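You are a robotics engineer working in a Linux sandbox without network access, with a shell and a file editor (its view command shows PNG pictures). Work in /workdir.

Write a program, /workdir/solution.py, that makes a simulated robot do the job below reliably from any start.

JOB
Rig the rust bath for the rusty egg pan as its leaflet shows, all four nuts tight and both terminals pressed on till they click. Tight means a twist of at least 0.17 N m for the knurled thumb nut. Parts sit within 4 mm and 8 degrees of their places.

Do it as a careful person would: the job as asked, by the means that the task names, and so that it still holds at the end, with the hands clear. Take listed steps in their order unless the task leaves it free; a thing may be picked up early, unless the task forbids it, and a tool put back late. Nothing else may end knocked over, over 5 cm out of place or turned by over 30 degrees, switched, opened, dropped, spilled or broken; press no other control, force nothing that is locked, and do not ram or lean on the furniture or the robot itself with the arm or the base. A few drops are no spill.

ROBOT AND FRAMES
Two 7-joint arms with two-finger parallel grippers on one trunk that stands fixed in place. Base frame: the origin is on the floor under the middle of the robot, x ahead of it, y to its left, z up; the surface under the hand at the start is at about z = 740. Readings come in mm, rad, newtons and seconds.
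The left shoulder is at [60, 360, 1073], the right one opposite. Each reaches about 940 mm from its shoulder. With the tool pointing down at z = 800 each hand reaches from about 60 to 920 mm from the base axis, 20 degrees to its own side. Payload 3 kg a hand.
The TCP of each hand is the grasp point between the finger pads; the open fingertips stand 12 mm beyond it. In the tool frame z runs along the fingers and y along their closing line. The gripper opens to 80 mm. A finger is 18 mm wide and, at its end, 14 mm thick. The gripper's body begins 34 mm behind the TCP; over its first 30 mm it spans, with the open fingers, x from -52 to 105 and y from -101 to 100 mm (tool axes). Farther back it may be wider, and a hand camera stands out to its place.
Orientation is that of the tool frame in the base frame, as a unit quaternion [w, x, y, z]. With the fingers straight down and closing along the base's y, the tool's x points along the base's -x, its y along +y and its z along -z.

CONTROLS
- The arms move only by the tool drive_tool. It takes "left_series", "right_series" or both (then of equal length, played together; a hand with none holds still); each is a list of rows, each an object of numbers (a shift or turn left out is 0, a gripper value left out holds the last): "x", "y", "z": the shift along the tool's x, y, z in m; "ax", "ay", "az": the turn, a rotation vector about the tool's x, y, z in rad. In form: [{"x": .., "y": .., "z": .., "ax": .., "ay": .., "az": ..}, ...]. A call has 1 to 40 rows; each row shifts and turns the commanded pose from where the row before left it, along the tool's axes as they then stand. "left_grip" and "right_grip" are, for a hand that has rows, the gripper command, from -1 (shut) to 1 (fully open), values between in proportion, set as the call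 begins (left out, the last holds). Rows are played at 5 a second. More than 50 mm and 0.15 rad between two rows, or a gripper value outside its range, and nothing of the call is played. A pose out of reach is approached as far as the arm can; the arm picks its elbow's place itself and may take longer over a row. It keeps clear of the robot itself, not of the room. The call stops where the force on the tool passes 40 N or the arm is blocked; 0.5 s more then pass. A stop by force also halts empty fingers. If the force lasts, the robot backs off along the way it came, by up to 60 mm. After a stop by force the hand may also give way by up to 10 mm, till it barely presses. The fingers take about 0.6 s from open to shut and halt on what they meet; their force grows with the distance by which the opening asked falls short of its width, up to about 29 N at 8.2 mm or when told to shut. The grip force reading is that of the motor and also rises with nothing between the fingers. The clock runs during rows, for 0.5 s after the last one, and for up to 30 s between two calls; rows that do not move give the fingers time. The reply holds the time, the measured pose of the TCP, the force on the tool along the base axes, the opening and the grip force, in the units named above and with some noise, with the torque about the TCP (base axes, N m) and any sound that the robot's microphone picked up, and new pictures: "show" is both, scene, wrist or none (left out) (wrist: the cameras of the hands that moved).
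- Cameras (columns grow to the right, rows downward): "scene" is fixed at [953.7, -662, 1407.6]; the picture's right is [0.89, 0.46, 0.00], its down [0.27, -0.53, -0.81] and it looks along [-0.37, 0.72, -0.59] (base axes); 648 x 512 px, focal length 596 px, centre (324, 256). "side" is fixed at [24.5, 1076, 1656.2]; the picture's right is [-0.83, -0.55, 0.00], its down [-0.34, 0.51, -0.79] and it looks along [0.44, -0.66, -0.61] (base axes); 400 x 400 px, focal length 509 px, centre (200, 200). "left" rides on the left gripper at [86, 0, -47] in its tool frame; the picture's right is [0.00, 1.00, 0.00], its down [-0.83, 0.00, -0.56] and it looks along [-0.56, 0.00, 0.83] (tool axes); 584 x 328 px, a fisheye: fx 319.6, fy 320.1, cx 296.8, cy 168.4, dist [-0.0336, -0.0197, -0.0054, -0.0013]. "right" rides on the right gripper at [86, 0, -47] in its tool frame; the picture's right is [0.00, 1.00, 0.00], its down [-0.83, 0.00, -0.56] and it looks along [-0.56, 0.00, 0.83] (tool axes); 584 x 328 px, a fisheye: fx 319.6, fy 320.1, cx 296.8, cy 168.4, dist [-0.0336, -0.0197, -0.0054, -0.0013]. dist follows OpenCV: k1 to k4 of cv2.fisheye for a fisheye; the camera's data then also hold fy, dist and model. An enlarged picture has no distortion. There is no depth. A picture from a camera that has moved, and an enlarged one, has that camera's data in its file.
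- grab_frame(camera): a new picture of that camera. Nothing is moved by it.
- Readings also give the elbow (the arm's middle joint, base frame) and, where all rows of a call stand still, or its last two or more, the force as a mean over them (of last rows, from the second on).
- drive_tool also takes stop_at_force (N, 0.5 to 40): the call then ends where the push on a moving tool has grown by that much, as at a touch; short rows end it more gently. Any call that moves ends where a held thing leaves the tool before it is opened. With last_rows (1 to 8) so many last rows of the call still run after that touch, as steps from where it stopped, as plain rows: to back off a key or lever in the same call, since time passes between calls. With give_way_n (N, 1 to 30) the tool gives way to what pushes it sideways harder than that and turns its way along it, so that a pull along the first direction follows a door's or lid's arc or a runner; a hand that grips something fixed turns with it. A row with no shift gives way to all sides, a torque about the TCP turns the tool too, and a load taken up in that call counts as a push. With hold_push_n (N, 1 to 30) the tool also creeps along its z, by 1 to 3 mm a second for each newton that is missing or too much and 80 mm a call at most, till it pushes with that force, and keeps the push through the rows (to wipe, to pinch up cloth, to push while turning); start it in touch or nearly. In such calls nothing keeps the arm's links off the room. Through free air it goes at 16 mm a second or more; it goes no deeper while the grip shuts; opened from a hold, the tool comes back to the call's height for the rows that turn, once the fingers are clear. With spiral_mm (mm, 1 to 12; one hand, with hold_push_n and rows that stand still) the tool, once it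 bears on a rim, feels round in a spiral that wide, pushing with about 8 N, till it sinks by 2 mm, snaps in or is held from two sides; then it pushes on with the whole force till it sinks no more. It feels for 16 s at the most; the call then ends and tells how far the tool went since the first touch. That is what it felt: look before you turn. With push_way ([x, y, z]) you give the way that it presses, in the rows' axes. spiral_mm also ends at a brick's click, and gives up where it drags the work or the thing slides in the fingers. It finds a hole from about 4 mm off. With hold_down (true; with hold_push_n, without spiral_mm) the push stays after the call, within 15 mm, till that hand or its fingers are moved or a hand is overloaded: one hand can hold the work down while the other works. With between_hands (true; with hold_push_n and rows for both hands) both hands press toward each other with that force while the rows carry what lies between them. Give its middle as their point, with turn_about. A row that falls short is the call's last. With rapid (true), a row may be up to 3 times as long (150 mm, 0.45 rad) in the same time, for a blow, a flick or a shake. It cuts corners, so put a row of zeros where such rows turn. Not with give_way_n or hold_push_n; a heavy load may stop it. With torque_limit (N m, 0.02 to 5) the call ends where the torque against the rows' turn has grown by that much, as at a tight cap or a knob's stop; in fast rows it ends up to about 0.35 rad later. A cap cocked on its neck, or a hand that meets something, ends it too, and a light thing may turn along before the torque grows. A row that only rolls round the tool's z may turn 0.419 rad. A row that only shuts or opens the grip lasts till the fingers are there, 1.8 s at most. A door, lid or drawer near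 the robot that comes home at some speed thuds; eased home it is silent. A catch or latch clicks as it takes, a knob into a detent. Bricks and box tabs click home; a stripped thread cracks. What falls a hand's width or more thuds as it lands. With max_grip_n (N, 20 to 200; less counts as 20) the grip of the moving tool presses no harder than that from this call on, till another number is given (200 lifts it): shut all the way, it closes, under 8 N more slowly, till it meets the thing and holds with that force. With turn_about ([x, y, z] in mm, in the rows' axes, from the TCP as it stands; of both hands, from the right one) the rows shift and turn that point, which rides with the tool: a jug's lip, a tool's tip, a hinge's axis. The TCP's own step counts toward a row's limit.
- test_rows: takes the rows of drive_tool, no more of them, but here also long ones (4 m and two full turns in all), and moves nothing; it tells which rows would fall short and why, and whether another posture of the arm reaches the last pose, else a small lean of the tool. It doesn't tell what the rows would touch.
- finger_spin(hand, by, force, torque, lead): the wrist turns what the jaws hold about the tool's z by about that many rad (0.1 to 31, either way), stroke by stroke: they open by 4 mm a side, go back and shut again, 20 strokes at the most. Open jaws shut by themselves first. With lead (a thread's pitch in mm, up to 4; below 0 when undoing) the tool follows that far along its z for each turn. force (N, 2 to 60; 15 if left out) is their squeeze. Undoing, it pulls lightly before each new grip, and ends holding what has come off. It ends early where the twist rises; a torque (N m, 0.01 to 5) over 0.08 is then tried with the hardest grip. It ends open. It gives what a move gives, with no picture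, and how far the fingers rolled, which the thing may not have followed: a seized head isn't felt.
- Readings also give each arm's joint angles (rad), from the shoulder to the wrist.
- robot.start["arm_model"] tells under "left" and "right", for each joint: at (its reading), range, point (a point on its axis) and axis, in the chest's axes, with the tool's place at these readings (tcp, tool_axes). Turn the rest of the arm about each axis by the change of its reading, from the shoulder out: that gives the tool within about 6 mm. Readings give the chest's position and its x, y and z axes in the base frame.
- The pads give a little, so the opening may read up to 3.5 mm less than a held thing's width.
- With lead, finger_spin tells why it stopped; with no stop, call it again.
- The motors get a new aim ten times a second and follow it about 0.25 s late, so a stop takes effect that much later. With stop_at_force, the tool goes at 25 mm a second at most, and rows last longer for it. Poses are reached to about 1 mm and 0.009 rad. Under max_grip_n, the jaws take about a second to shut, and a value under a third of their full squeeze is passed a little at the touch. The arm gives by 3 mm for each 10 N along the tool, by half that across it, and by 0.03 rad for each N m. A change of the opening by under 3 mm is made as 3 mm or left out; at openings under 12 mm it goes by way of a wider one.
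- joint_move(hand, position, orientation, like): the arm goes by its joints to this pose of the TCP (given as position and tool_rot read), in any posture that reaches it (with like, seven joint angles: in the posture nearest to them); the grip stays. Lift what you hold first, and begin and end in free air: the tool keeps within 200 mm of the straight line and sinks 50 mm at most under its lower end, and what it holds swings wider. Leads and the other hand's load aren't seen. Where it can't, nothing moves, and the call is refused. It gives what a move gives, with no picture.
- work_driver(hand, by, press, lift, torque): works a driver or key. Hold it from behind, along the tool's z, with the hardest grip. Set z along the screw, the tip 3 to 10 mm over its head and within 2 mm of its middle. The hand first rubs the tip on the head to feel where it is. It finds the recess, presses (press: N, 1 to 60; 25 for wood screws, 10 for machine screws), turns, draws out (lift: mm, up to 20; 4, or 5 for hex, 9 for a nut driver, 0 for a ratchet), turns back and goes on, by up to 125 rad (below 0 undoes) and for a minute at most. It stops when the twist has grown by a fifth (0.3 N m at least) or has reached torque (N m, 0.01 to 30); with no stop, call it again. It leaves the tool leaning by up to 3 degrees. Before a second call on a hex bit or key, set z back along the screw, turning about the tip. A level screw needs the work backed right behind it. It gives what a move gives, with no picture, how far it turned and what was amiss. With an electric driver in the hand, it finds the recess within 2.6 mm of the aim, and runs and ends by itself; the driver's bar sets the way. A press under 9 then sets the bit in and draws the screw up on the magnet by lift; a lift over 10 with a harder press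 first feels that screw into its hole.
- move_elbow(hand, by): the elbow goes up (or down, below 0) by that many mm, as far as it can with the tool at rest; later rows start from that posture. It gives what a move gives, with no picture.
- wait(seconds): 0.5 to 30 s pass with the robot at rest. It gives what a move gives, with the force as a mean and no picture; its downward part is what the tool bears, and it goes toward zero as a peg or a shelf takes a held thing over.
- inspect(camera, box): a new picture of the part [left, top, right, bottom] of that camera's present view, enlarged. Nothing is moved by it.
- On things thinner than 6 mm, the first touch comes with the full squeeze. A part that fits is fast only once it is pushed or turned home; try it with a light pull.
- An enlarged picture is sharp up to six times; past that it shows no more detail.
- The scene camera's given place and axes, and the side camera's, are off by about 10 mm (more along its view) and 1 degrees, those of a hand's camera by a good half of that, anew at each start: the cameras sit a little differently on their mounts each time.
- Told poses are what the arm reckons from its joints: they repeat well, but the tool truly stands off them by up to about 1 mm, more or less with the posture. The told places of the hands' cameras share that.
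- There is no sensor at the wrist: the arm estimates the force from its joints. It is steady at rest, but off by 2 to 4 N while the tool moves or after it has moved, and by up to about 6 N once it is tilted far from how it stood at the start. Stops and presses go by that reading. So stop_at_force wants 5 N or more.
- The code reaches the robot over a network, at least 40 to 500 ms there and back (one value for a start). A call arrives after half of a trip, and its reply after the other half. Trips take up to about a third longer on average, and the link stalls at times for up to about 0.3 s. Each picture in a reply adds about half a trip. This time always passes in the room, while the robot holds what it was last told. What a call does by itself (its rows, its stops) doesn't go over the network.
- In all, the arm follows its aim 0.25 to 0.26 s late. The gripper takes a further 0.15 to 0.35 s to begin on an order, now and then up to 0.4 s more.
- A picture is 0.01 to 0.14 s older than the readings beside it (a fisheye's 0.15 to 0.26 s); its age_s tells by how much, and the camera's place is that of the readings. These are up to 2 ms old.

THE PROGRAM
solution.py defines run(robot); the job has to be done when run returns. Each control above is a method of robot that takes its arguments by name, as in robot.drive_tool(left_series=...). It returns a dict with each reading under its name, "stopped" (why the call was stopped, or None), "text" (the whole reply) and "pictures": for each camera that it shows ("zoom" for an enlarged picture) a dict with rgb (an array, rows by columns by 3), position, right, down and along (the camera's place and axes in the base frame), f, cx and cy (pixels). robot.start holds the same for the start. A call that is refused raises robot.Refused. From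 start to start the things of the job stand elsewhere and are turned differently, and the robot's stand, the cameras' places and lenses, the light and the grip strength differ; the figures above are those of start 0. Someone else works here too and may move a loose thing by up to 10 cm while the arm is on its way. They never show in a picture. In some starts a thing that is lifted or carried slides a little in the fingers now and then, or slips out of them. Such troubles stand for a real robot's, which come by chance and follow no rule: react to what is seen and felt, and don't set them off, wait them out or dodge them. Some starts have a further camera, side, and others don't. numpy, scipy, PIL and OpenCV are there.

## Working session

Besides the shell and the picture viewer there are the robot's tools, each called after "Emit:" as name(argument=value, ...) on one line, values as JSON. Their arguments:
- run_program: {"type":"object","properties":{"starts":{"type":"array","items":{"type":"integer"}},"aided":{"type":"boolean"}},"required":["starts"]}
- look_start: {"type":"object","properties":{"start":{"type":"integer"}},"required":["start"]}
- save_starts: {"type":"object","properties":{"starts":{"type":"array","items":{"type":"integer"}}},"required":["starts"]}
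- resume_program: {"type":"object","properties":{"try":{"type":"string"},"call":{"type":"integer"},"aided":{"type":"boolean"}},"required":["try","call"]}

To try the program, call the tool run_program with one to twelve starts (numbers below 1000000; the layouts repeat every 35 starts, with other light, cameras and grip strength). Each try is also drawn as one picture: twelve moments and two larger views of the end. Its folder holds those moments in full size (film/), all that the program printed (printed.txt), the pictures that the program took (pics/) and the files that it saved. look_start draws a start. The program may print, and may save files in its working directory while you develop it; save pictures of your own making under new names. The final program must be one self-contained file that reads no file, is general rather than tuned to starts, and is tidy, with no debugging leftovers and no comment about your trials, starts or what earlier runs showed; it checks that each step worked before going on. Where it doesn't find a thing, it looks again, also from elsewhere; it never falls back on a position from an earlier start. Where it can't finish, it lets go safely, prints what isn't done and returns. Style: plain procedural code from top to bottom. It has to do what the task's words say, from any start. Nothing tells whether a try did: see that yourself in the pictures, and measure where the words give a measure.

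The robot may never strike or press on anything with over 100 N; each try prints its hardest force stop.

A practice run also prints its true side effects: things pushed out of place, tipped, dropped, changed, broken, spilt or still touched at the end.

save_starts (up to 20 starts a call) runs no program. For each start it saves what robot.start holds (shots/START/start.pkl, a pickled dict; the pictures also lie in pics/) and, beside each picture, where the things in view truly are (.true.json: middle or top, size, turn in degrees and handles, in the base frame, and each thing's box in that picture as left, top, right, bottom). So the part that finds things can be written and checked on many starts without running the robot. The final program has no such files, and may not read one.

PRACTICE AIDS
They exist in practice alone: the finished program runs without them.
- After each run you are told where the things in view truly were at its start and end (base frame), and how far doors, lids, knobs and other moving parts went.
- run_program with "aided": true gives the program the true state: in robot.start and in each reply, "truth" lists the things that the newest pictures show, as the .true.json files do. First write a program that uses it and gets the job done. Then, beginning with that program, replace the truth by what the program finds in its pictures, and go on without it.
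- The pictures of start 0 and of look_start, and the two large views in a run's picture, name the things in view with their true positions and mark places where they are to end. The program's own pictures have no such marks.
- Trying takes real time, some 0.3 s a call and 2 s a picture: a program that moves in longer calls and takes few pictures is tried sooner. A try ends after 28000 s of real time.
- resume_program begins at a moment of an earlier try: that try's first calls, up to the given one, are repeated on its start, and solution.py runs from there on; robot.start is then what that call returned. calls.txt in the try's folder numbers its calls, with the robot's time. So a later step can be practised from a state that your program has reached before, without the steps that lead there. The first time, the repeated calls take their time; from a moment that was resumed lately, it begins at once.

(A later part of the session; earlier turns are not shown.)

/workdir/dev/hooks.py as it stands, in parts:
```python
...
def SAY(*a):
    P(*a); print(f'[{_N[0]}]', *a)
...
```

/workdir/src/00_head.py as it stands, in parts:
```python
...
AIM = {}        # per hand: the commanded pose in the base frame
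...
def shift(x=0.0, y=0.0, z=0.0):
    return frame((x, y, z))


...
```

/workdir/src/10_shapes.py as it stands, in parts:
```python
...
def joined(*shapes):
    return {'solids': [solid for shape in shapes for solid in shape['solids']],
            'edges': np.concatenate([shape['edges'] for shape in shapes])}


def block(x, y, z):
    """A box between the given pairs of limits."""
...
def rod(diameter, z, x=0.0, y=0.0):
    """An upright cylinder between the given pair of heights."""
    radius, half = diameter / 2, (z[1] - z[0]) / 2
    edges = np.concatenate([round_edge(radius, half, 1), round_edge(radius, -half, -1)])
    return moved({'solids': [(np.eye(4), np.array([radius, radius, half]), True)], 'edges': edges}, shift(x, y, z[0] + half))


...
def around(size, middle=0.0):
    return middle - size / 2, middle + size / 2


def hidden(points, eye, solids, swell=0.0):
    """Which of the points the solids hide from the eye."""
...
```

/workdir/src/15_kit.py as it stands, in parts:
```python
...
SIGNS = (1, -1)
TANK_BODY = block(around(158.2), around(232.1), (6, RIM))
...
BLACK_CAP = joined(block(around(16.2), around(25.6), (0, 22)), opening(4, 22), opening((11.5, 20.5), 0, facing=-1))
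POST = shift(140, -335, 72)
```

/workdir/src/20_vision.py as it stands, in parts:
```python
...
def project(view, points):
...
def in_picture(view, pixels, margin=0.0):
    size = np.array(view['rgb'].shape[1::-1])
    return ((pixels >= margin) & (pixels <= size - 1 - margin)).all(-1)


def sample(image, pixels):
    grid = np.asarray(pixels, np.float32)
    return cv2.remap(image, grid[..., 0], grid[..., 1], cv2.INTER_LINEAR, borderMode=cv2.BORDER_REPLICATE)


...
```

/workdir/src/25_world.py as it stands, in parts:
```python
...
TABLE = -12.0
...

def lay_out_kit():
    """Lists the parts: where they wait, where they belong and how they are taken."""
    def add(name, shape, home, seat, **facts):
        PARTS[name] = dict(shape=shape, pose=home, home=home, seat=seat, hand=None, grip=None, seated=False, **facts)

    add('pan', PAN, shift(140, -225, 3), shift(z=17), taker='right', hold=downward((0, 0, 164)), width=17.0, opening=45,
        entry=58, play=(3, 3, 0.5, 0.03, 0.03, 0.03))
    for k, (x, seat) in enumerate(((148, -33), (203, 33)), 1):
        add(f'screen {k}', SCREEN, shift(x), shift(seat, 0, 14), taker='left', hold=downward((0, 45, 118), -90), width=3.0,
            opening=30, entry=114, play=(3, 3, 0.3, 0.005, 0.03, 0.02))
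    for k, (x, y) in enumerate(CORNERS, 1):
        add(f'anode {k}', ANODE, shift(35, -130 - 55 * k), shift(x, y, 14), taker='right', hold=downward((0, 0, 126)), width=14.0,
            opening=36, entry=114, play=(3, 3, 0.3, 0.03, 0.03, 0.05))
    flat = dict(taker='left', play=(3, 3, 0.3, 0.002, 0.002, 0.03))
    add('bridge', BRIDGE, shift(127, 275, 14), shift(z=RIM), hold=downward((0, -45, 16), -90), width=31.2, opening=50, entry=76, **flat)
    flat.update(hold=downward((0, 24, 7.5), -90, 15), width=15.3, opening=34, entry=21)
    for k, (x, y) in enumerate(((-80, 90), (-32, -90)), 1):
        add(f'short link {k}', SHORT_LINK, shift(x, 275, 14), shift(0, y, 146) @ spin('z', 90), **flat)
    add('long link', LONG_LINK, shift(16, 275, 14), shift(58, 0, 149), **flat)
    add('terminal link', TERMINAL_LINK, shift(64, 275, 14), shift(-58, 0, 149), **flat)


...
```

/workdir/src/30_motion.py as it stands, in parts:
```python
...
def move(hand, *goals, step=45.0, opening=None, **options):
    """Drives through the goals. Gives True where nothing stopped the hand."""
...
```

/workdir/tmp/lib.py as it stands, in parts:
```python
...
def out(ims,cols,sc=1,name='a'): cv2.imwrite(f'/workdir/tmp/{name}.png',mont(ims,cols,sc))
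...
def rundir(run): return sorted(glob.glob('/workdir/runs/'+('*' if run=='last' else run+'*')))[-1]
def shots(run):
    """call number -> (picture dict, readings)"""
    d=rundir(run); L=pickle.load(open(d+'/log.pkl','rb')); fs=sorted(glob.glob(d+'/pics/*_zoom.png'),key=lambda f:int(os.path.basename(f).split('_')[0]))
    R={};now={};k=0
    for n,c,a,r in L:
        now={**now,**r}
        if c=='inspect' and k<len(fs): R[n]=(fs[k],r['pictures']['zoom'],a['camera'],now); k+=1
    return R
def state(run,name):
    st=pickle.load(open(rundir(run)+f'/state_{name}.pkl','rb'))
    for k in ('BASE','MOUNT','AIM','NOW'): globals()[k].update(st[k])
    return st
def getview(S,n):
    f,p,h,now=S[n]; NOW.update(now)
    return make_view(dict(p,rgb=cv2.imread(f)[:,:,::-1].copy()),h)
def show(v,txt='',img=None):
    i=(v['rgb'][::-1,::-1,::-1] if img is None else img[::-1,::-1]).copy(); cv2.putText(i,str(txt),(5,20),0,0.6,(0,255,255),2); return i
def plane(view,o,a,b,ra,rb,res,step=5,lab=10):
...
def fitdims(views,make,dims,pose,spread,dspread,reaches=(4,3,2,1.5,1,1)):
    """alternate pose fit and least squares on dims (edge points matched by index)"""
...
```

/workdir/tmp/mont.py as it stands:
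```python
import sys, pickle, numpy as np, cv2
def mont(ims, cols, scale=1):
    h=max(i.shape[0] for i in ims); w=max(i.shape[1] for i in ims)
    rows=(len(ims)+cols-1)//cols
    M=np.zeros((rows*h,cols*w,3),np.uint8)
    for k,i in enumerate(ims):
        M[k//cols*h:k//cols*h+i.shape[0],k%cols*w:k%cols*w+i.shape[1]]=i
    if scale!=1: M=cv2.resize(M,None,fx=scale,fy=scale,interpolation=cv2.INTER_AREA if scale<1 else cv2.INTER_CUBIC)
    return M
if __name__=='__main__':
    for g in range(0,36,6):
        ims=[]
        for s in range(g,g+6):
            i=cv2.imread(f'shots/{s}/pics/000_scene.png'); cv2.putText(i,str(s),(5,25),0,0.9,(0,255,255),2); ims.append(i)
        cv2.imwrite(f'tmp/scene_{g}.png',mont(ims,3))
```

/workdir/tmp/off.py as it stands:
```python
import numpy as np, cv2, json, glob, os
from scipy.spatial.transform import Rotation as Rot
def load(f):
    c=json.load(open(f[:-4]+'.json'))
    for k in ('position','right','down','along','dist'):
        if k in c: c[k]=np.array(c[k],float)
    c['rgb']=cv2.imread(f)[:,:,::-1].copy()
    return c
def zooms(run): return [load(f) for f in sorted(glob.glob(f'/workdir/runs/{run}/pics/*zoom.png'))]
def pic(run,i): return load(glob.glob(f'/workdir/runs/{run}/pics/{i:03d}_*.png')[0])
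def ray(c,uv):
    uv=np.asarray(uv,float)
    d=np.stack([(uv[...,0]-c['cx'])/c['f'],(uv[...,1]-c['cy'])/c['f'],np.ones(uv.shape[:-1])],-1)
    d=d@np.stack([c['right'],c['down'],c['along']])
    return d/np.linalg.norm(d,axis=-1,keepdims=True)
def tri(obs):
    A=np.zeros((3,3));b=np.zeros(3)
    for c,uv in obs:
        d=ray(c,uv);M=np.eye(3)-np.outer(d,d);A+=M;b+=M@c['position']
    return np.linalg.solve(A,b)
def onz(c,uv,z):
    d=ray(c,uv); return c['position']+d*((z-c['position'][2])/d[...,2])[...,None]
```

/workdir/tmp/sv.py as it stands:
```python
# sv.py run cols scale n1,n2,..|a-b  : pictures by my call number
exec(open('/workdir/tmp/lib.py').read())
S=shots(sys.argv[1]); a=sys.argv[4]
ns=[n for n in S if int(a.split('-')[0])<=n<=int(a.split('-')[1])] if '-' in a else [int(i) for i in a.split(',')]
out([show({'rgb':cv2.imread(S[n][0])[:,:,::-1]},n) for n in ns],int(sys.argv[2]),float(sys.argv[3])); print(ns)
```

```bash
cd /workdir && cat > tmp/lg.py <<'E'
# lg.py run : summary of fits
import sys,glob,re,collections,numpy as np
Q=collections.defaultdict(list)
for d in sorted(glob.glob('/workdir/runs/'+sys.argv[1]+'*')):
    for l in open(d+'/log.txt'):
        m=re.match(r'\[(\d+)\] (\w+): ([a-z ]+?)( \d)? q=([\d.]+) \[(.*?)\] \[(.*?)\] d=\[(.*?)\] \[(.*?)\]',l)
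        if m:
            Q[(m[3],m[2])].append(float(m[5])); dd=np.array(m[8].split(),float); r=np.array(m[9].split(),float)
            if np.abs(dd).max()>2.6 or np.abs(r).max()>1.6: print(d.split('/')[-1],l.split(' d=')[0].strip(),dd,r)
        elif '>' in l and 'touch' not in l: print(d.split('/')[-1],l.strip()[:200])
for k,v in Q.items(): print(k,len(v),np.round(np.percentile(v,[0,10,50,100]),2))
E
python3 tmp/lg.py 015; sed -n 4,8p runs/015_start5/log.txt | cut -c1-200; ls runs/015_start5/pics | head -20
```

```text
015_start10 [60] take_from_rack: screen 2 q=0.90 [204.1   0.8  -0. ] [ 0.1 -1.7  0. ] [ 1.1  0.8 -0. ] [ 0.1 -1.7  0. ]
015_start11 [67] take_from_rack: screen 2 q=0.83 [205.8  -0.4  -0.1] [ 0.  -1.9 -0.1] [ 2.8 -0.4 -0.1] [ 0.  -1.9 -0.1]
015_start4 [60] take_from_rack: screen 2 q=0.93 [205.5   0.7   0.1] [ 0.  -1.7 -0. ] [2.5 0.7 0.1] [ 0.  -1.7 -0. ]
015_start4 [162] gauge: bridge q=0.81 [ -0.4   0.1 199.6] [-2.5  0.   0.2] [ 0.7  0.6 -0.1] [ 0.  -2.5 -0.1]
015_start4 [259] gauge: terminal link q=0.55 [-57.5   0.3 173.3] [ 2.9  0.  -0. ] [0.4 0.3 0.5] [-0.   2.8 -0. ]
015_start5 [27]   > drive_tool stopped in row 4 (right hand): the held thing left the tool; the commanded pose is now the measured one
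015_start5 [171] gauge: bridge q=0.84 [ 130.8 -208.2  170.4] [ 2.3 -0.3 -0.3] [-0.5 -0.  -0.3] [-0.   2.5  0.1]
015_start5 [181] gauge: bridge q=0.88 [ 130.8 -206.2  169.3] [ 1.7 -0.4 -0.6] [-0.3 -0.  -0. ] [-0.   2.1  0.1]
015_start7 [67] take_from_rack: screen 2 q=0.94 [205.   -2.9   0. ] [-0.  -1.6 -0. ] [ 2.  -2.9  0. ] [-0.  -1.6 -0. ]
015_start7 [209] take_from_rack: short link 1 q=0.93 [-75.4 275.9  14. ] [ 0.  0. -0.] [4.6 0.9 0. ] [ 0.  0. -0.]
015_start7 [227] take_from_rack: short link 2 q=0.92 [-27.6 275.1  14. ] [ 0.  0. -0.] [ 4.4  0.1 -0. ] [ 0.  0. -0.]
015_start7 [239] gauge: short link 2 q=0.43 [ -1.  -89.8 159.4] [ 1.5  1.5 89.9] [ 0.9  0.1 -1.2] [0.  1.7 0. ]
015_start7 [242] gauge: short link 2 q=0.53 [ -1.2 -89.9 167.2] [ 3.5  3.5 89.9] [-0.7 -0.  -0. ] [-0.   2.6 -0.1]
015_start7 [262] take_from_rack: long link q=0.77 [ 20.2 274.3  14. ] [0.  0.  0.1] [ 4.2 -0.7  0. ] [0.  0.  0.1]
015_start7 [280] take_from_rack: terminal link q=0.72 [ 68.4 273.4  14. ] [ 0. -0.  0.] [ 4.4 -1.6 -0. ] [ 0. -0.  0.]
015_start8 [42] take_from_rack: screen 1 q=0.86 [150.1  -0.5  -0.1] [ 0.1 -1.7  0. ] [ 2.1 -0.5 -0.1] [ 0.1 -1.7  0. ]
015_start8 [166] gauge: bridge q=0.56 [ -0.5  -2.1 123.2] [ 0.2 -0.2 -0.2] [-1.6  0.2 -3.6] [ 0.  -0.2 -0.1]
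015_start9 [261] gauge: terminal link q=0.42 [-58.   -0.7 155. ] [-2.5  0.1 -0.2] [-0.7  0.   0.3] [ 0.  -2.1  0.1]
('pan', 'take_from_rack') 16 [0.57 0.62 0.69 0.72]
('pan', 'gauge') 14 [0.57 0.6  0.67 0.72]
('pan', 'seat_large') 7 [0.6  0.6  0.64 0.69]
('screen', 'take_from_rack') 32 [0.63 0.77 0.88 0.97]
('screen', 'gauge') 38 [0.47 0.53 0.78 0.97]
('screen', 'seat_large') 16 [0.7  0.72 0.85 0.98]
('anode', 'take_from_rack') 64 [0.48 0.57 0.69 0.82]
('anode', 'gauge') 64 [0.54 0.6  0.72 0.94]
('anode', 'seat_large') 32 [0.45 0.51 0.61 0.74]
('bridge', 'take_from_rack') 16 [0.68 0.74 0.85 0.95]
('bridge', 'gauge') 27 [0.27 0.52 0.81 0.88]
('pan', 'way_in') 16 [0.43 0.44 0.48 0.61]
('bridge', 'seat_large') 7 [0.71 0.75 0.81 0.85]
('short link', 'take_from_rack') 28 [0.47 0.76 0.85 0.96]
('short link', 'gauge') 33 [0.31 0.43 0.63 0.8 ]
('short link', 'seat_large') 14 [0.64 0.67 0.74 0.83]
('long link', 'take_from_rack') 14 [0.55 0.61 0.78 0.85]
('long link', 'gauge') 17 [0.37 0.38 0.53 0.83]
('long link', 'seat_large') 7 [0.68 0.69 0.72 0.76]
('terminal link', 'take_from_rack') 14 [0.66 0.67 0.7  0.77]
('terminal link', 'gauge') 23 [0.29 0.35 0.51 0.62]
('terminal link', 'seat_large') 7 [0.47 0.51 0.6  0.64]
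[22] take_from_rack: pan q=0.69 [ 138.9 -225.     3.1] [-0.1  0.2  0.1] d=[-1.1 -0.   0.1] [-0.1  0.2  0.1]
[24] take_from_rack: pan q=0.72 [ 138.7 -225.3    3.1] [-0.   0.1  0. ] d=[-0.2 -0.3  0. ] [ 0.  -0.1 -0.1]
[27]   > drive_tool stopped in row 4 (right hand): the held thing left the tool; the commanded pose is now the measured one
[27] TROUBLE pan the right hand was stopped on its way 0.0 stopped in row 4 (right hand): the held thing left the tool; the commanded pose is now the measured one [ 138.8 -225.6  212.2] [  -0.2 -179.9
[27] === checkpoint trouble_pan t 52.7
000_left.json
000_left.png
000_right.json
000_right.png
000_scene.json
000_scene.png
000_side.json
000_side.png
003_zoom.json
003_zoom.png
006_zoom.json
006_zoom.png
008_zoom.json
008_zoom.png
011_zoom.json
011_zoom.png
015_zoom.json
015_zoom.png
018_zoom.json
018_zoom.png
```

```bash
cd /workdir && for s in 4 5 6 7 8 9 10 11; do head -2 runs/015_start$s/log.txt | tr '\n' ' '; echo; done; grep -E "^\[2(09|11|3[0-9]|4[0-9]|5[0-9])\]" runs/015_start7/log.txt | cut -c1-200; python3 tmp/sv.py 015_start5 3 0.8 22,24,28
```

```text
[18] left [460.6  54.8 751.5] [ 0.   0.  -0.3] [-1.5 -2.1 -7.3] [-0.   0.3  0.7] [18] right [459.6  53.9 752.1] [ 0.  0. -0.] [-0.9  3.1  1.7] [ 0.  -0.2  0.3] 
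[18] left [510.6 155.3 751.4] [0.  0.  0.1] [-7.  -5.   2.5] [ 0.1 -0.2  0.1] [18] right [509.7 155.3 751.9] [0. 0. 0.] [-1.   1.3 -2.9] [-0.4 -0.1 -0.4] 
[18] left [459.7 154.  751.6] [ 0.   0.  -0.3] [-4.8 -7.2  2.7] [0.2 0.2 0.3] [18] right [459.8 154.5 751.9] [0.  0.  0.1] [ 3.4  0.8 -6. ] [ 0.2 -0.  -0.1] 
[18] left [460.4 155.9 751.5] [0.  0.  0.9] [-5.1 -2.8 -0.7] [-0.   0.3 -0.7] [18] right [461.  155.3 752.5] [0.  0.  0.2] [ 5.3  1.6 -9.3] [ 0.6 -0.5 -0.7] 
[18] left [512.8   6.  751. ] [0.  0.  0.3] [ 3.3 -0.5 -4.5] [-0.3  0.1 -0.7] [18] right [510.7   4.7 751.6] [ 0.  0. -0.] [  5.3  -7.5 -11.2] [-0.6 -0.2 -0.5] 
[18] left [459.7 104.  750.8] [ 0.   0.  -0.4] [ 1.7  0.2 -3.7] [ 0.1  0.1 -0.2] [18] right [459.5 104.8 751.8] [0. 0. 0.] [-6.2  6.2 -7. ] [-0.2  0.1 -0.2] 
[18] left [560.3  55.  751.5] [ 0.   0.  -0.3] [  5.9   7.1 -12.5] [ 0.2 -0.6  0. ] [18] right [560.3  55.2 751.7] [0. 0. 0.] [ 3.1 -4.7 -7.2] [ 0.1 -0.3  0.5] 
[18] left [558.6  55.5 753.2] [0.  0.  0.3] [-5.7  1.8 -0.1] [-0.8 -0.2 -0.4] [18] right [559.7  55.9 752. ] [0.  0.  0.2] [-2.6  1.  -4.7] [-0.2  0.1 -0.7] 
[209] take_from_rack: short link 1 q=0.93 [-75.4 275.9  14. ] [ 0.  0. -0.] d=[4.6 0.9 0. ] [ 0.  0. -0.]
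[211] take_from_rack: short link 1 q=0.91 [-76.6 275.5  14. ] [-0.   0.  -0.1] d=[-1.2 -0.5  0. ] [-0. -0. -0.]
[235] gauge: short link 2 q=0.65 [ -0.5 -88.7 172.2] [ 0.1  0.3 90.2] d=[-0.3 -0.   0.3] [-0.   0.1 -0.1] [-0.2  0.4 -0. ] [ 0.  0. -0.] [0.7 0.  0.2] [0. 0. 0.]
[237]   > drive_tool stopped in row 6 (left hand): touch
[239] gauge: short link 2 q=0.43 [ -1.  -89.8 159.4] [ 1.5  1.5 89.9] d=[ 0.9  0.1 -1.2] [0.  1.7 0. ] [ 0.2  0.5 -0. ] [ 0.  0. -0.] [0.6 0.  0.2] [0. 0. 0.]
[242] gauge: short link 2 q=0.53 [ -1.2 -89.9 167.2] [ 3.5  3.5 89.9] d=[-0.7 -0.  -0. ] [-0.   2.6 -0.1] [-0.3  0.6  0. ] [ 0.  0. -0.] [0.6 0.1 0.2] [0. 0. 0.]
[245] gauge: short link 2 q=0.67 [  1.4 -89.9 167. ] [-0.1 -0.  90.2] d=[-0.6  0.   0.7] [-0.   0.2 -0.1] [-0.4  0.3 -0.1] [ 0.  0. -0.] [0.6 0.1 0.2] [0. 0. 0.]
[247]   > drive_tool stopped in row 7 (left hand): touch
[249] gauge: short link 2 q=0.31 [  1.3 -90.1 157.5] [ 0.4  0.4 90.1] d=[-1.3 -0.1 -1. ] [-0.   0.2 -0. ] [-0.2  0.3 -0.2] [ 0.  0. -0.] [0.6 0.  0.3] [0. 0. 0.]
[252] gauge: short link 2 q=0.36 [  0.5 -89.9 169.5] [ 0.  -0.3 90.2] d=[ 0.2 -0.  -0.9] [-0.  -0.2 -0. ] [-0.2  0.5 -0.2] [ 0.  0. -0.] [0.5 0.1 0.3] [0. 0. 0.]
[254]   > drive_tool stopped in row 9 (left hand): touch
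[256] gauge: short link 2 q=0.61 [  0.8 -90.5 146.5] [-0.4 -0.2 90.2] d=[-0.1  0.3  2.1] [-0.   0.3 -0.1] [-0.1  0.4 -0.2] [ 0.  0. -0.] [ 0.6 -0.1  0.3] [0. 0. 0.]
[22, 24, 28]
```

View /workdir/tmp/a.png

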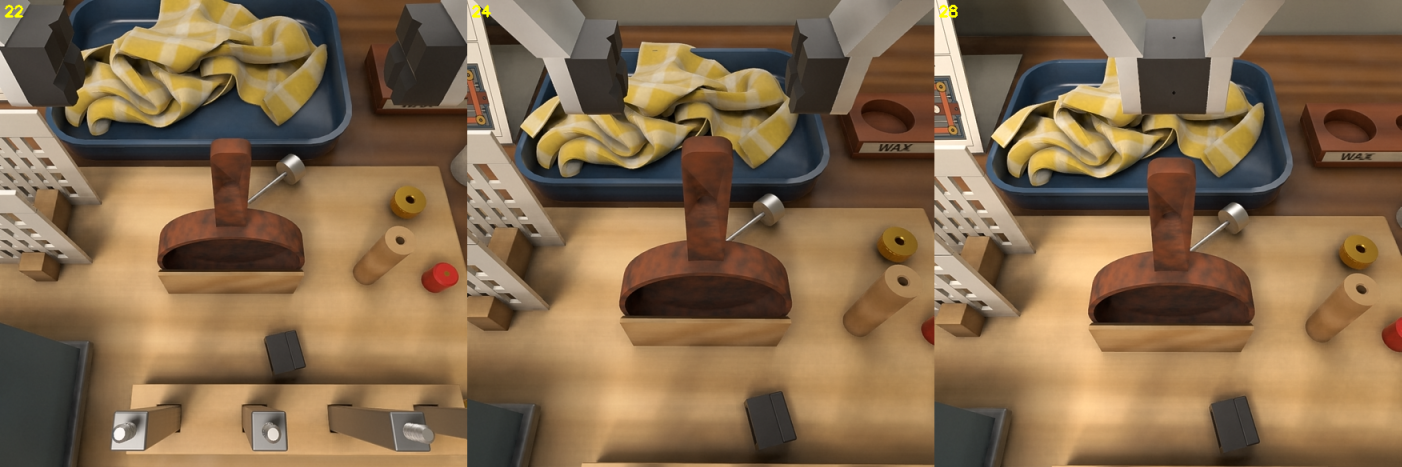

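```bash
cd /workdir
cat > tmp/w2.py <<'E'
exec(open('/workdir/tmp/lib.py').read())
import re
def surveys(run):
    state(run,'bridge'); S=shots(run)
    return [getview(S,int(re.match(r'\[(\d+)',l)[1])) for l in open(rundir(run)+'/log.txt') if 'survey' in l]
if __name__=='__main__':
    vs=surveys(sys.argv[1])
    out([show(v,i) for i,v in enumerate(vs)],3,1)
E
grep -h survey runs/015_start{4,10}/log.txt; python3 tmp/w2.py 015_start7
```

```text
[177] survey (-40, -290, 0) 90
[180] survey (150, -290, 0) 90
[183] survey (160, -10, 0) 90
[186] survey (-110, -10, 0) 90
[190] survey (-40, 280, 0) -90
[193] survey (150, 280, 0) -90
[174] survey (-40, -290, 0) 90
[177] survey (150, -290, 0) 90
[181] survey (160, -10, 0) 150
[184] survey (-110, -10, 0) 90
[188] survey (-40, 280, 0) -90
[191] survey (150, 280, 0) -90
```

View /workdir/tmp/a.png

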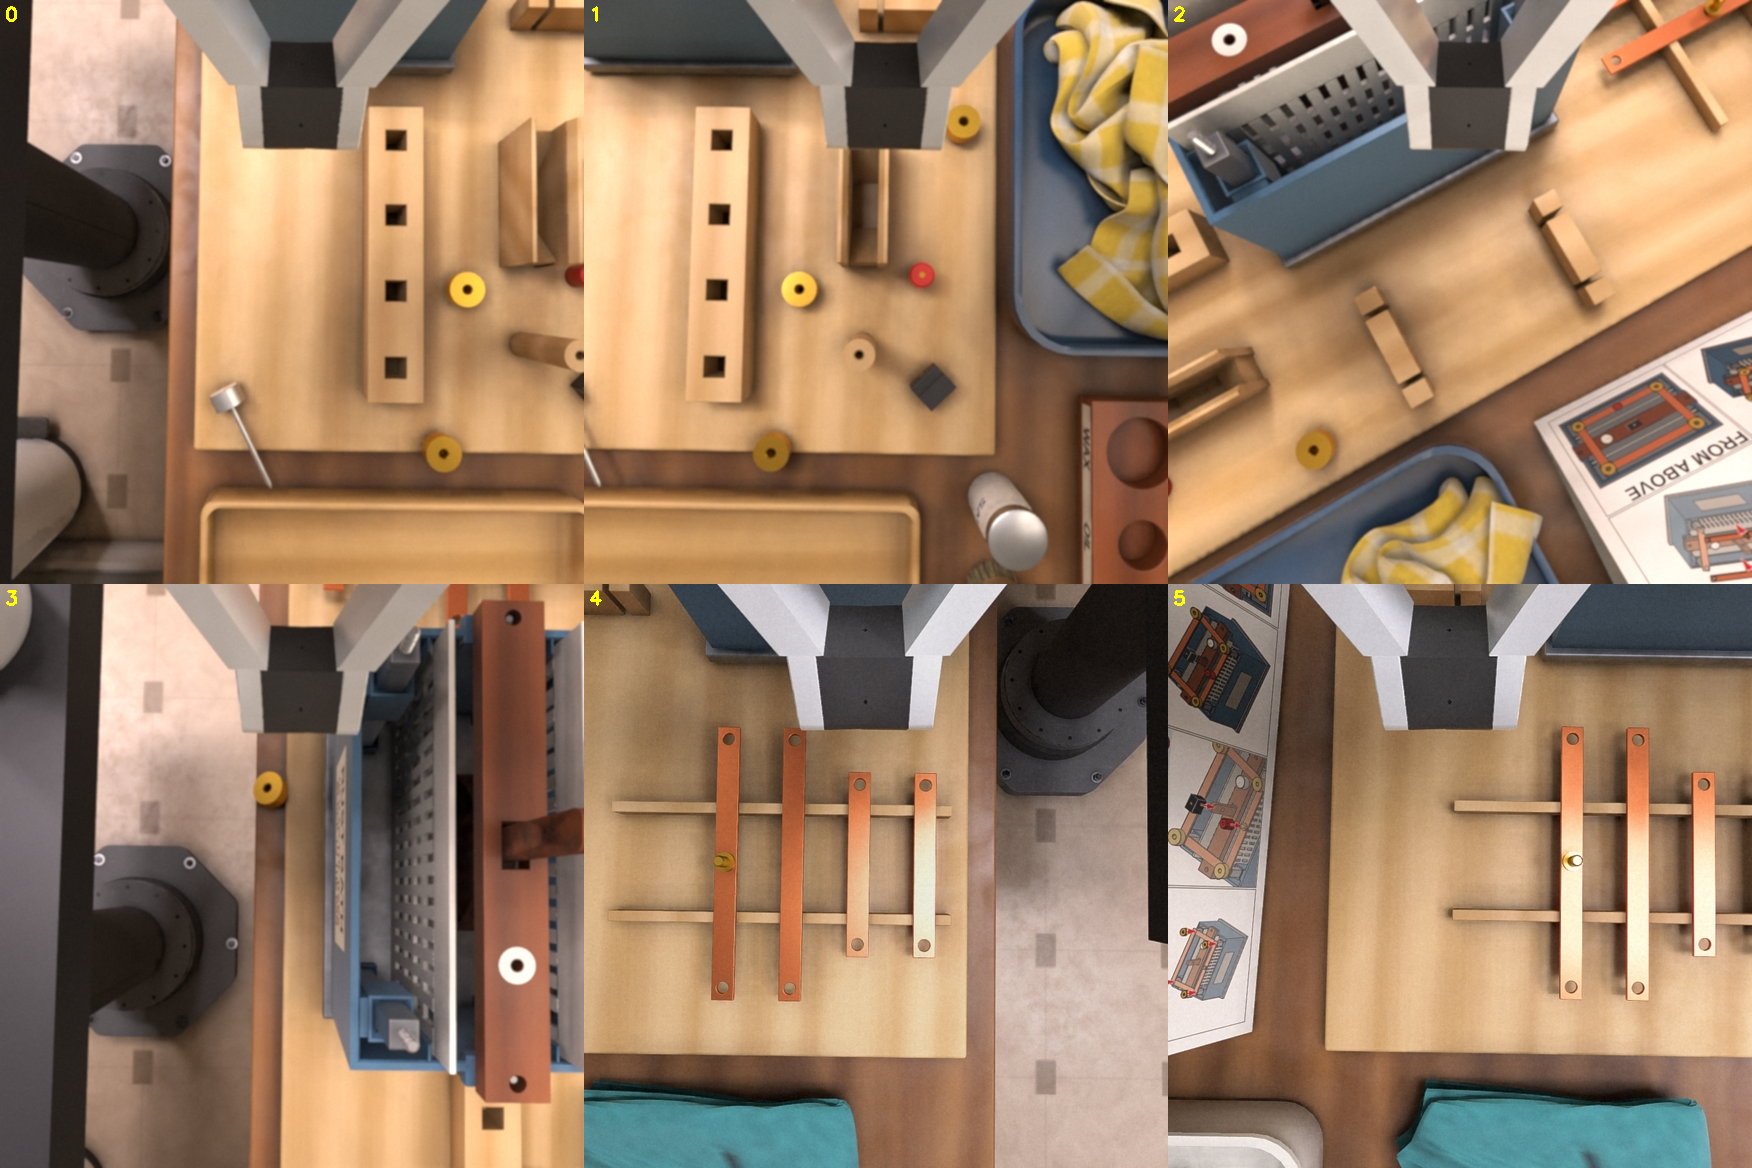

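```bash
cd /workdir && cat > tmp/w3.py <<'E'
exec(open('/workdir/tmp/w2.py').read().split("if __name__")[0])
def mk(x0,x1,y0,y1,t,b=0): return block((x0,x1),(y0,y1),(b,t))
for run in ('015_start4','015_start6','015_start9'):
    vs=surveys(run); print(run)
    for nm,ids,d in (('anode',(0,1),[15,55,-374,-161,26]),('pan',(0,1,2),[123,157,-277,-173,47]),('scr-',(1,2),[131,221,-86,-68,28]),('scr+',(2,5),[131,221,68,86,28]),('rail',(4,5),[-103,150,232,240,14]),('rail',(4,5),[-103,150,310,318,14]),('plate',(0,1,2,3,4,5),[-84,84,-120,120,6])):
        T,dd=fitdims([vs[i] for i in ids],mk,d,np.eye(4),[0,0,0,0,0,0],[3,3,3,3,3],(6,5,4,3,2,1.5,1)); print(nm,dd)
    T,dd=fitdims(vs,lambda a,b,c,d:mk(a,b,c,d,0,-12),[-116,240,-412,412],np.eye(4),[0]*6,[3]*4,(8,6,4,3,2,1)); print('board',dd)
    T,dd=fitdims(vs[:2],lambda d,t,x,y:rod(d,(0,t),x,y),[20,72,140,-335],np.eye(4),[0]*6,[3]*4,(4,3,2,1)); print('post',dd)
vs=surveys('015_start6')
def ortho(vs,z,xr,yr,res):
    ims=[]
    for v in vs: ims.append(plane(v,(0,0,z),(0,-1,0),(1,0,0),yr,xr,res,20,40))
    return ims
out(ortho([vs[0]],5,(-160,130),(200,480),.5)+ortho([vs[1]],5,(30,320),(200,480),.5)+ortho([vs[2]],5,(30,320),(-140,140),.5)+ortho([vs[3]],-12,(-200,90),(-140,140),.5)+ortho([vs[4]],0,(-160,130),(-480,-200),.5)+ortho([vs[5]],0,(30,320),(-480,-200),.5),3,1)
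E
python3 tmp/w3.py
```

```text
015_start4
anode [  14.91   54.63 -374.37 -159.88   30.21]
pan [ 122.64  156.84 -275.06 -175.5    50.45]
scr- [132.19 222.57 -84.28 -69.89  25.41]
scr+ [133.09 221.45  66.41  84.07  29.26]
rail [-102.05  148.09  230.67  237.5     7.2 ]
rail [-100.43  147.91  311.84  317.95   13.68]
plate [ -82.59   83.09 -122.12  118.4     6.65]
board [-114.54  243.55 -412.33  411.74]
post [  19.9    69.15  139.65 -335.2 ]
015_start6
anode [  14.34   54.19 -374.31 -160.05   29.9 ]
pan [ 122.12  156.44 -275.03 -175.18   50.15]
scr- [132.26 221.69 -84.78 -69.91  26.36]
scr+ [133.07 220.82  65.12  82.67  31.01]
rail [-101.57  148.33  231.41  237.69    8.97]
rail [-99.93 148.07 311.85 317.74  16.63]
plate [ -84.27   83.73 -122.38  121.57   11.2 ]
board [-115.19  243.39 -412.2   411.57]
post [  19.87   71.76  139.41 -334.96]
015_start9
anode [  15.32   55.05 -374.67 -160.07   29.75]
pan [ 123.12  157.3  -275.18 -175.05   50.49]
scr- [133.49 222.05 -83.85 -69.54  29.73]
scr+ [133.17 222.1   66.7   84.43  28.11]
rail [-102.7   147.92  231.72  238.08    8.82]
rail [-101.02  151.42  312.56  318.37   14.34]
plate [ -83.39   82.83 -122.78  119.05    6.2 ]
board [-114.84  244.33 -413.46  412.55]
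post [  19.93   69.64  140.18 -335.15]
```

View /workdir/tmp/a.png

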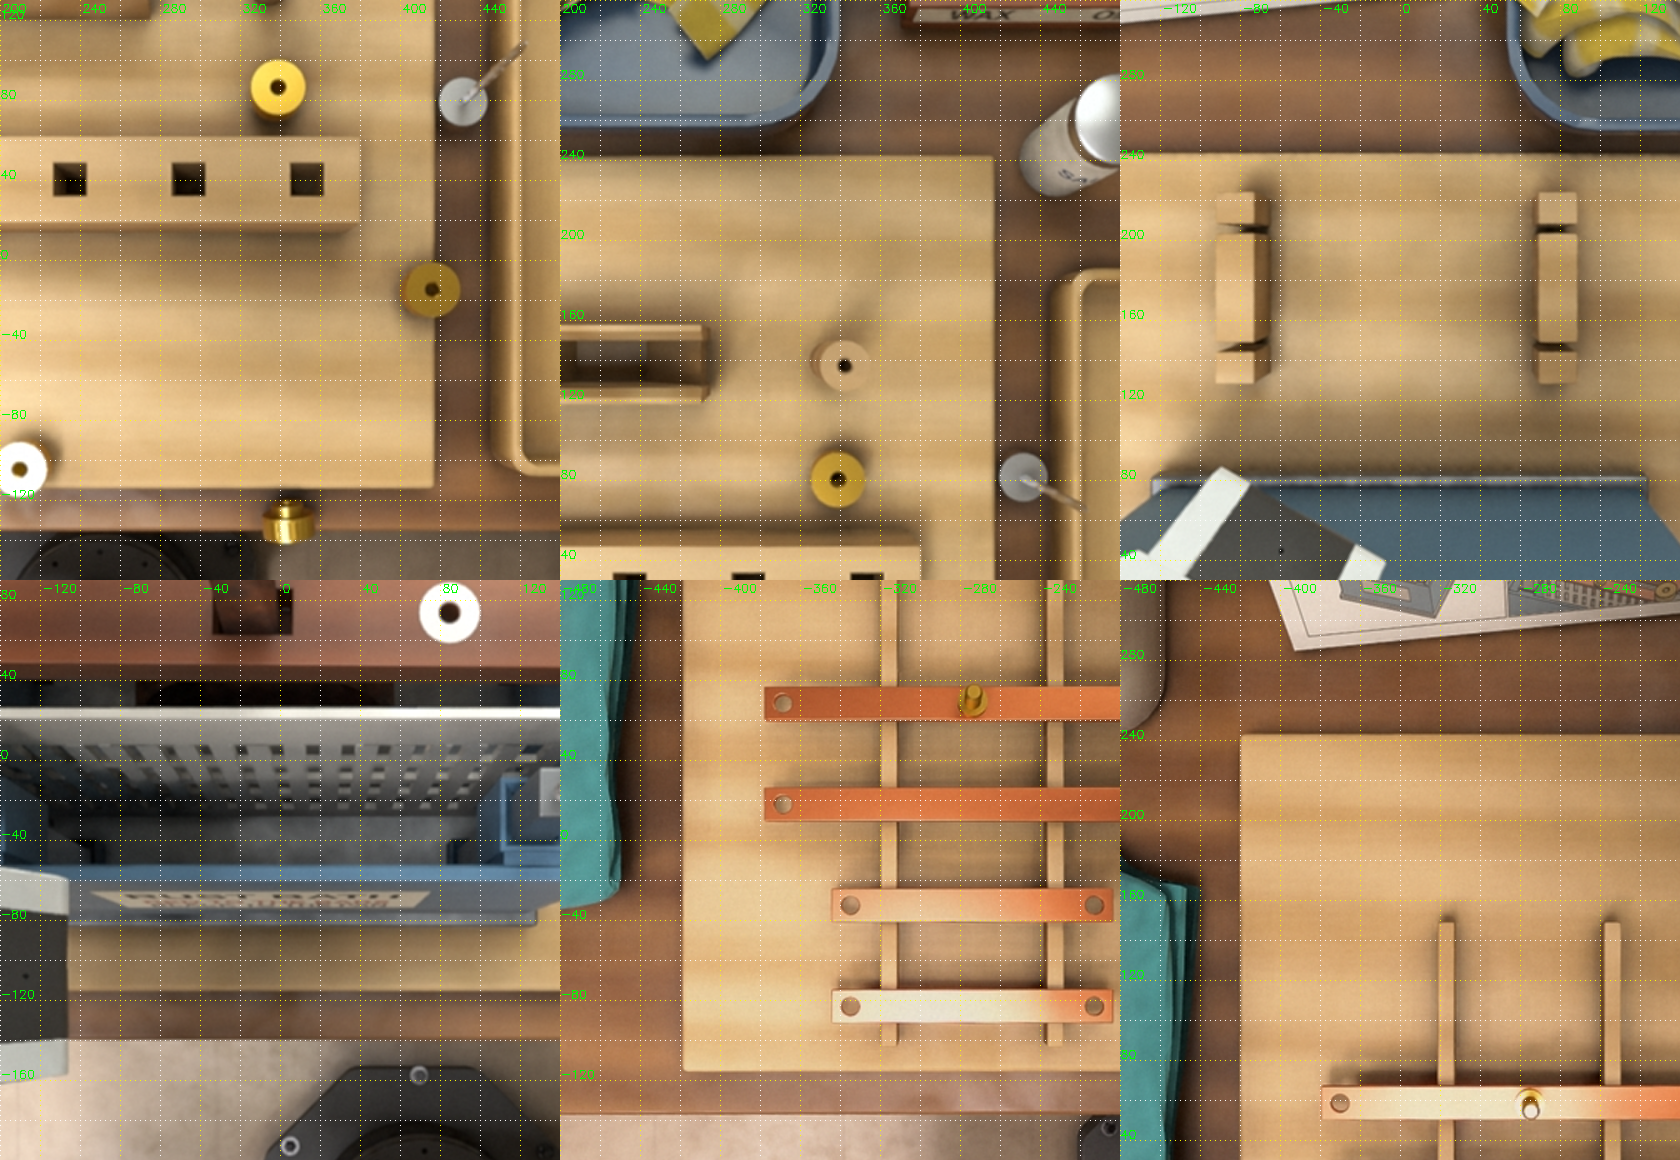

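```bash
cd /workdir && python3 - <<'E'
p='src/25_world.py'; s=open(p).read()
a=s.index("BOARD = "); b=s.index("def lay_out_kit")
s=s[:a]+'''TABLE_EDGE = -140
BOARD = block((-115, 244), (-412, 412), (TABLE, 0))
FIXTURES = joined(
    block(around(166), around(242), (0, 6)),
    block((15, 55), (-374.5, -160), (0, 30)),
    block((123, 157), (-275, -175), (0, 50)),
    *[block((133, 222), (s * 68, s * 85), (0, 28)) for s in SIGNS],
    *[block((-102, 148), around(6, 275 + s * 40), (0, 14)) for s in SIGNS],
    rod(20, (0, POST[2, 3]), *POST[:2, 3]))
CLUTTER = joined(
    block((-108, 188), (-790, -443), (TABLE, 12)),
    rod(42, (TABLE, 75), 240, -446),
    block((195, 540), (-790, -470), (TABLE, 130)),
    block((254, 540), (-470, -45), (TABLE, 50)),
    block((-110, 540), (437, 790), (TABLE, 40)),
    block((235, 540), (445, 790), (TABLE, 90)),
    *[block((280 + 20 * k, 540), (-10, 420), (TABLE, 40 + 40 * k)) for k in range(8)])


'''+s[b:]
open(p,'w').write(s)
p='src/15_kit.py'; s=open(p).read()
s=s.replace("POST = shift(140, -335, 72)","POST = shift(140, -335, 70)")
open(p,'w').write(s)
E
cat > tmp/w4.py <<'E'
exec(open('/workdir/tmp/w2.py').read().split("if __name__")[0])
ims=[]
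for s in (4,6,8,9,10,11):
    vs=surveys(f'015_start{s}')
    row=[]
    for v in vs:
        g=np.array([[x,y,0] for x in range(-110,240,10) for y in range(-400,400,10)],float)
        px=project(v,g); ok=in_picture(v,px)&~hidden(g,v['pose'][:3,3],v['blockers']+FIXTURES['solids']+TANK_BODY['solids'],3)
        L=2*np.log(v['smooth']); t=np.median(sample(L,px[ok][None])[0],0); row.append(f'{t.mean():.2f},{t[0]-t[1]:.2f},{t[1]-t[2]:.2f}')
        if v is vs[0] or v is vs[1]:
            D=L-t; a=D[...,0]-D[...,1]; b=D[...,1]-D[...,2]
            f=np.dstack([np.clip(-(a+b)/.7,0,1),np.clip(b/.7,0,1),np.clip(a/.9,0,1)])*255
            ims+=[show(v,s),show(v,'',f.astype(np.uint8))]
    print(s,row)
out(ims[:20],4,.7)
E
python3 tmp/w4.py
```

```text
4 ['-0.59,0.23,0.35', '-0.60,0.23,0.34', '-0.64,0.23,0.35', '-0.57,0.23,0.38', '-0.59,0.26,0.32', '-0.51,0.25,0.34']
6 ['-0.46,0.19,0.35', '-0.45,0.18,0.35', '-0.48,0.19,0.35', '-0.54,0.21,0.34', '-0.55,0.28,0.38', '-0.57,0.26,0.37']
8 ['-0.67,0.19,0.34', '-0.58,0.18,0.34', '-0.58,0.18,0.33', '-0.50,0.17,0.32', '-0.57,0.23,0.35', '-0.51,0.20,0.34']
9 ['-0.65,0.27,0.38', '-0.56,0.26,0.37', '-0.65,0.26,0.37', '-0.57,0.25,0.38', '-0.56,0.28,0.32', '-0.52,0.25,0.32']
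10 ['-0.53,0.21,0.36', '-0.47,0.21,0.35', '-0.53,0.22,0.36', '-0.50,0.22,0.36', '-0.55,0.28,0.36', '-0.53,0.27,0.38']
11 ['-0.72,0.23,0.38', '-0.61,0.23,0.38', '-0.68,0.23,0.38', '-0.66,0.24,0.38', '-0.48,0.22,0.38', '-0.48,0.22,0.40']
```

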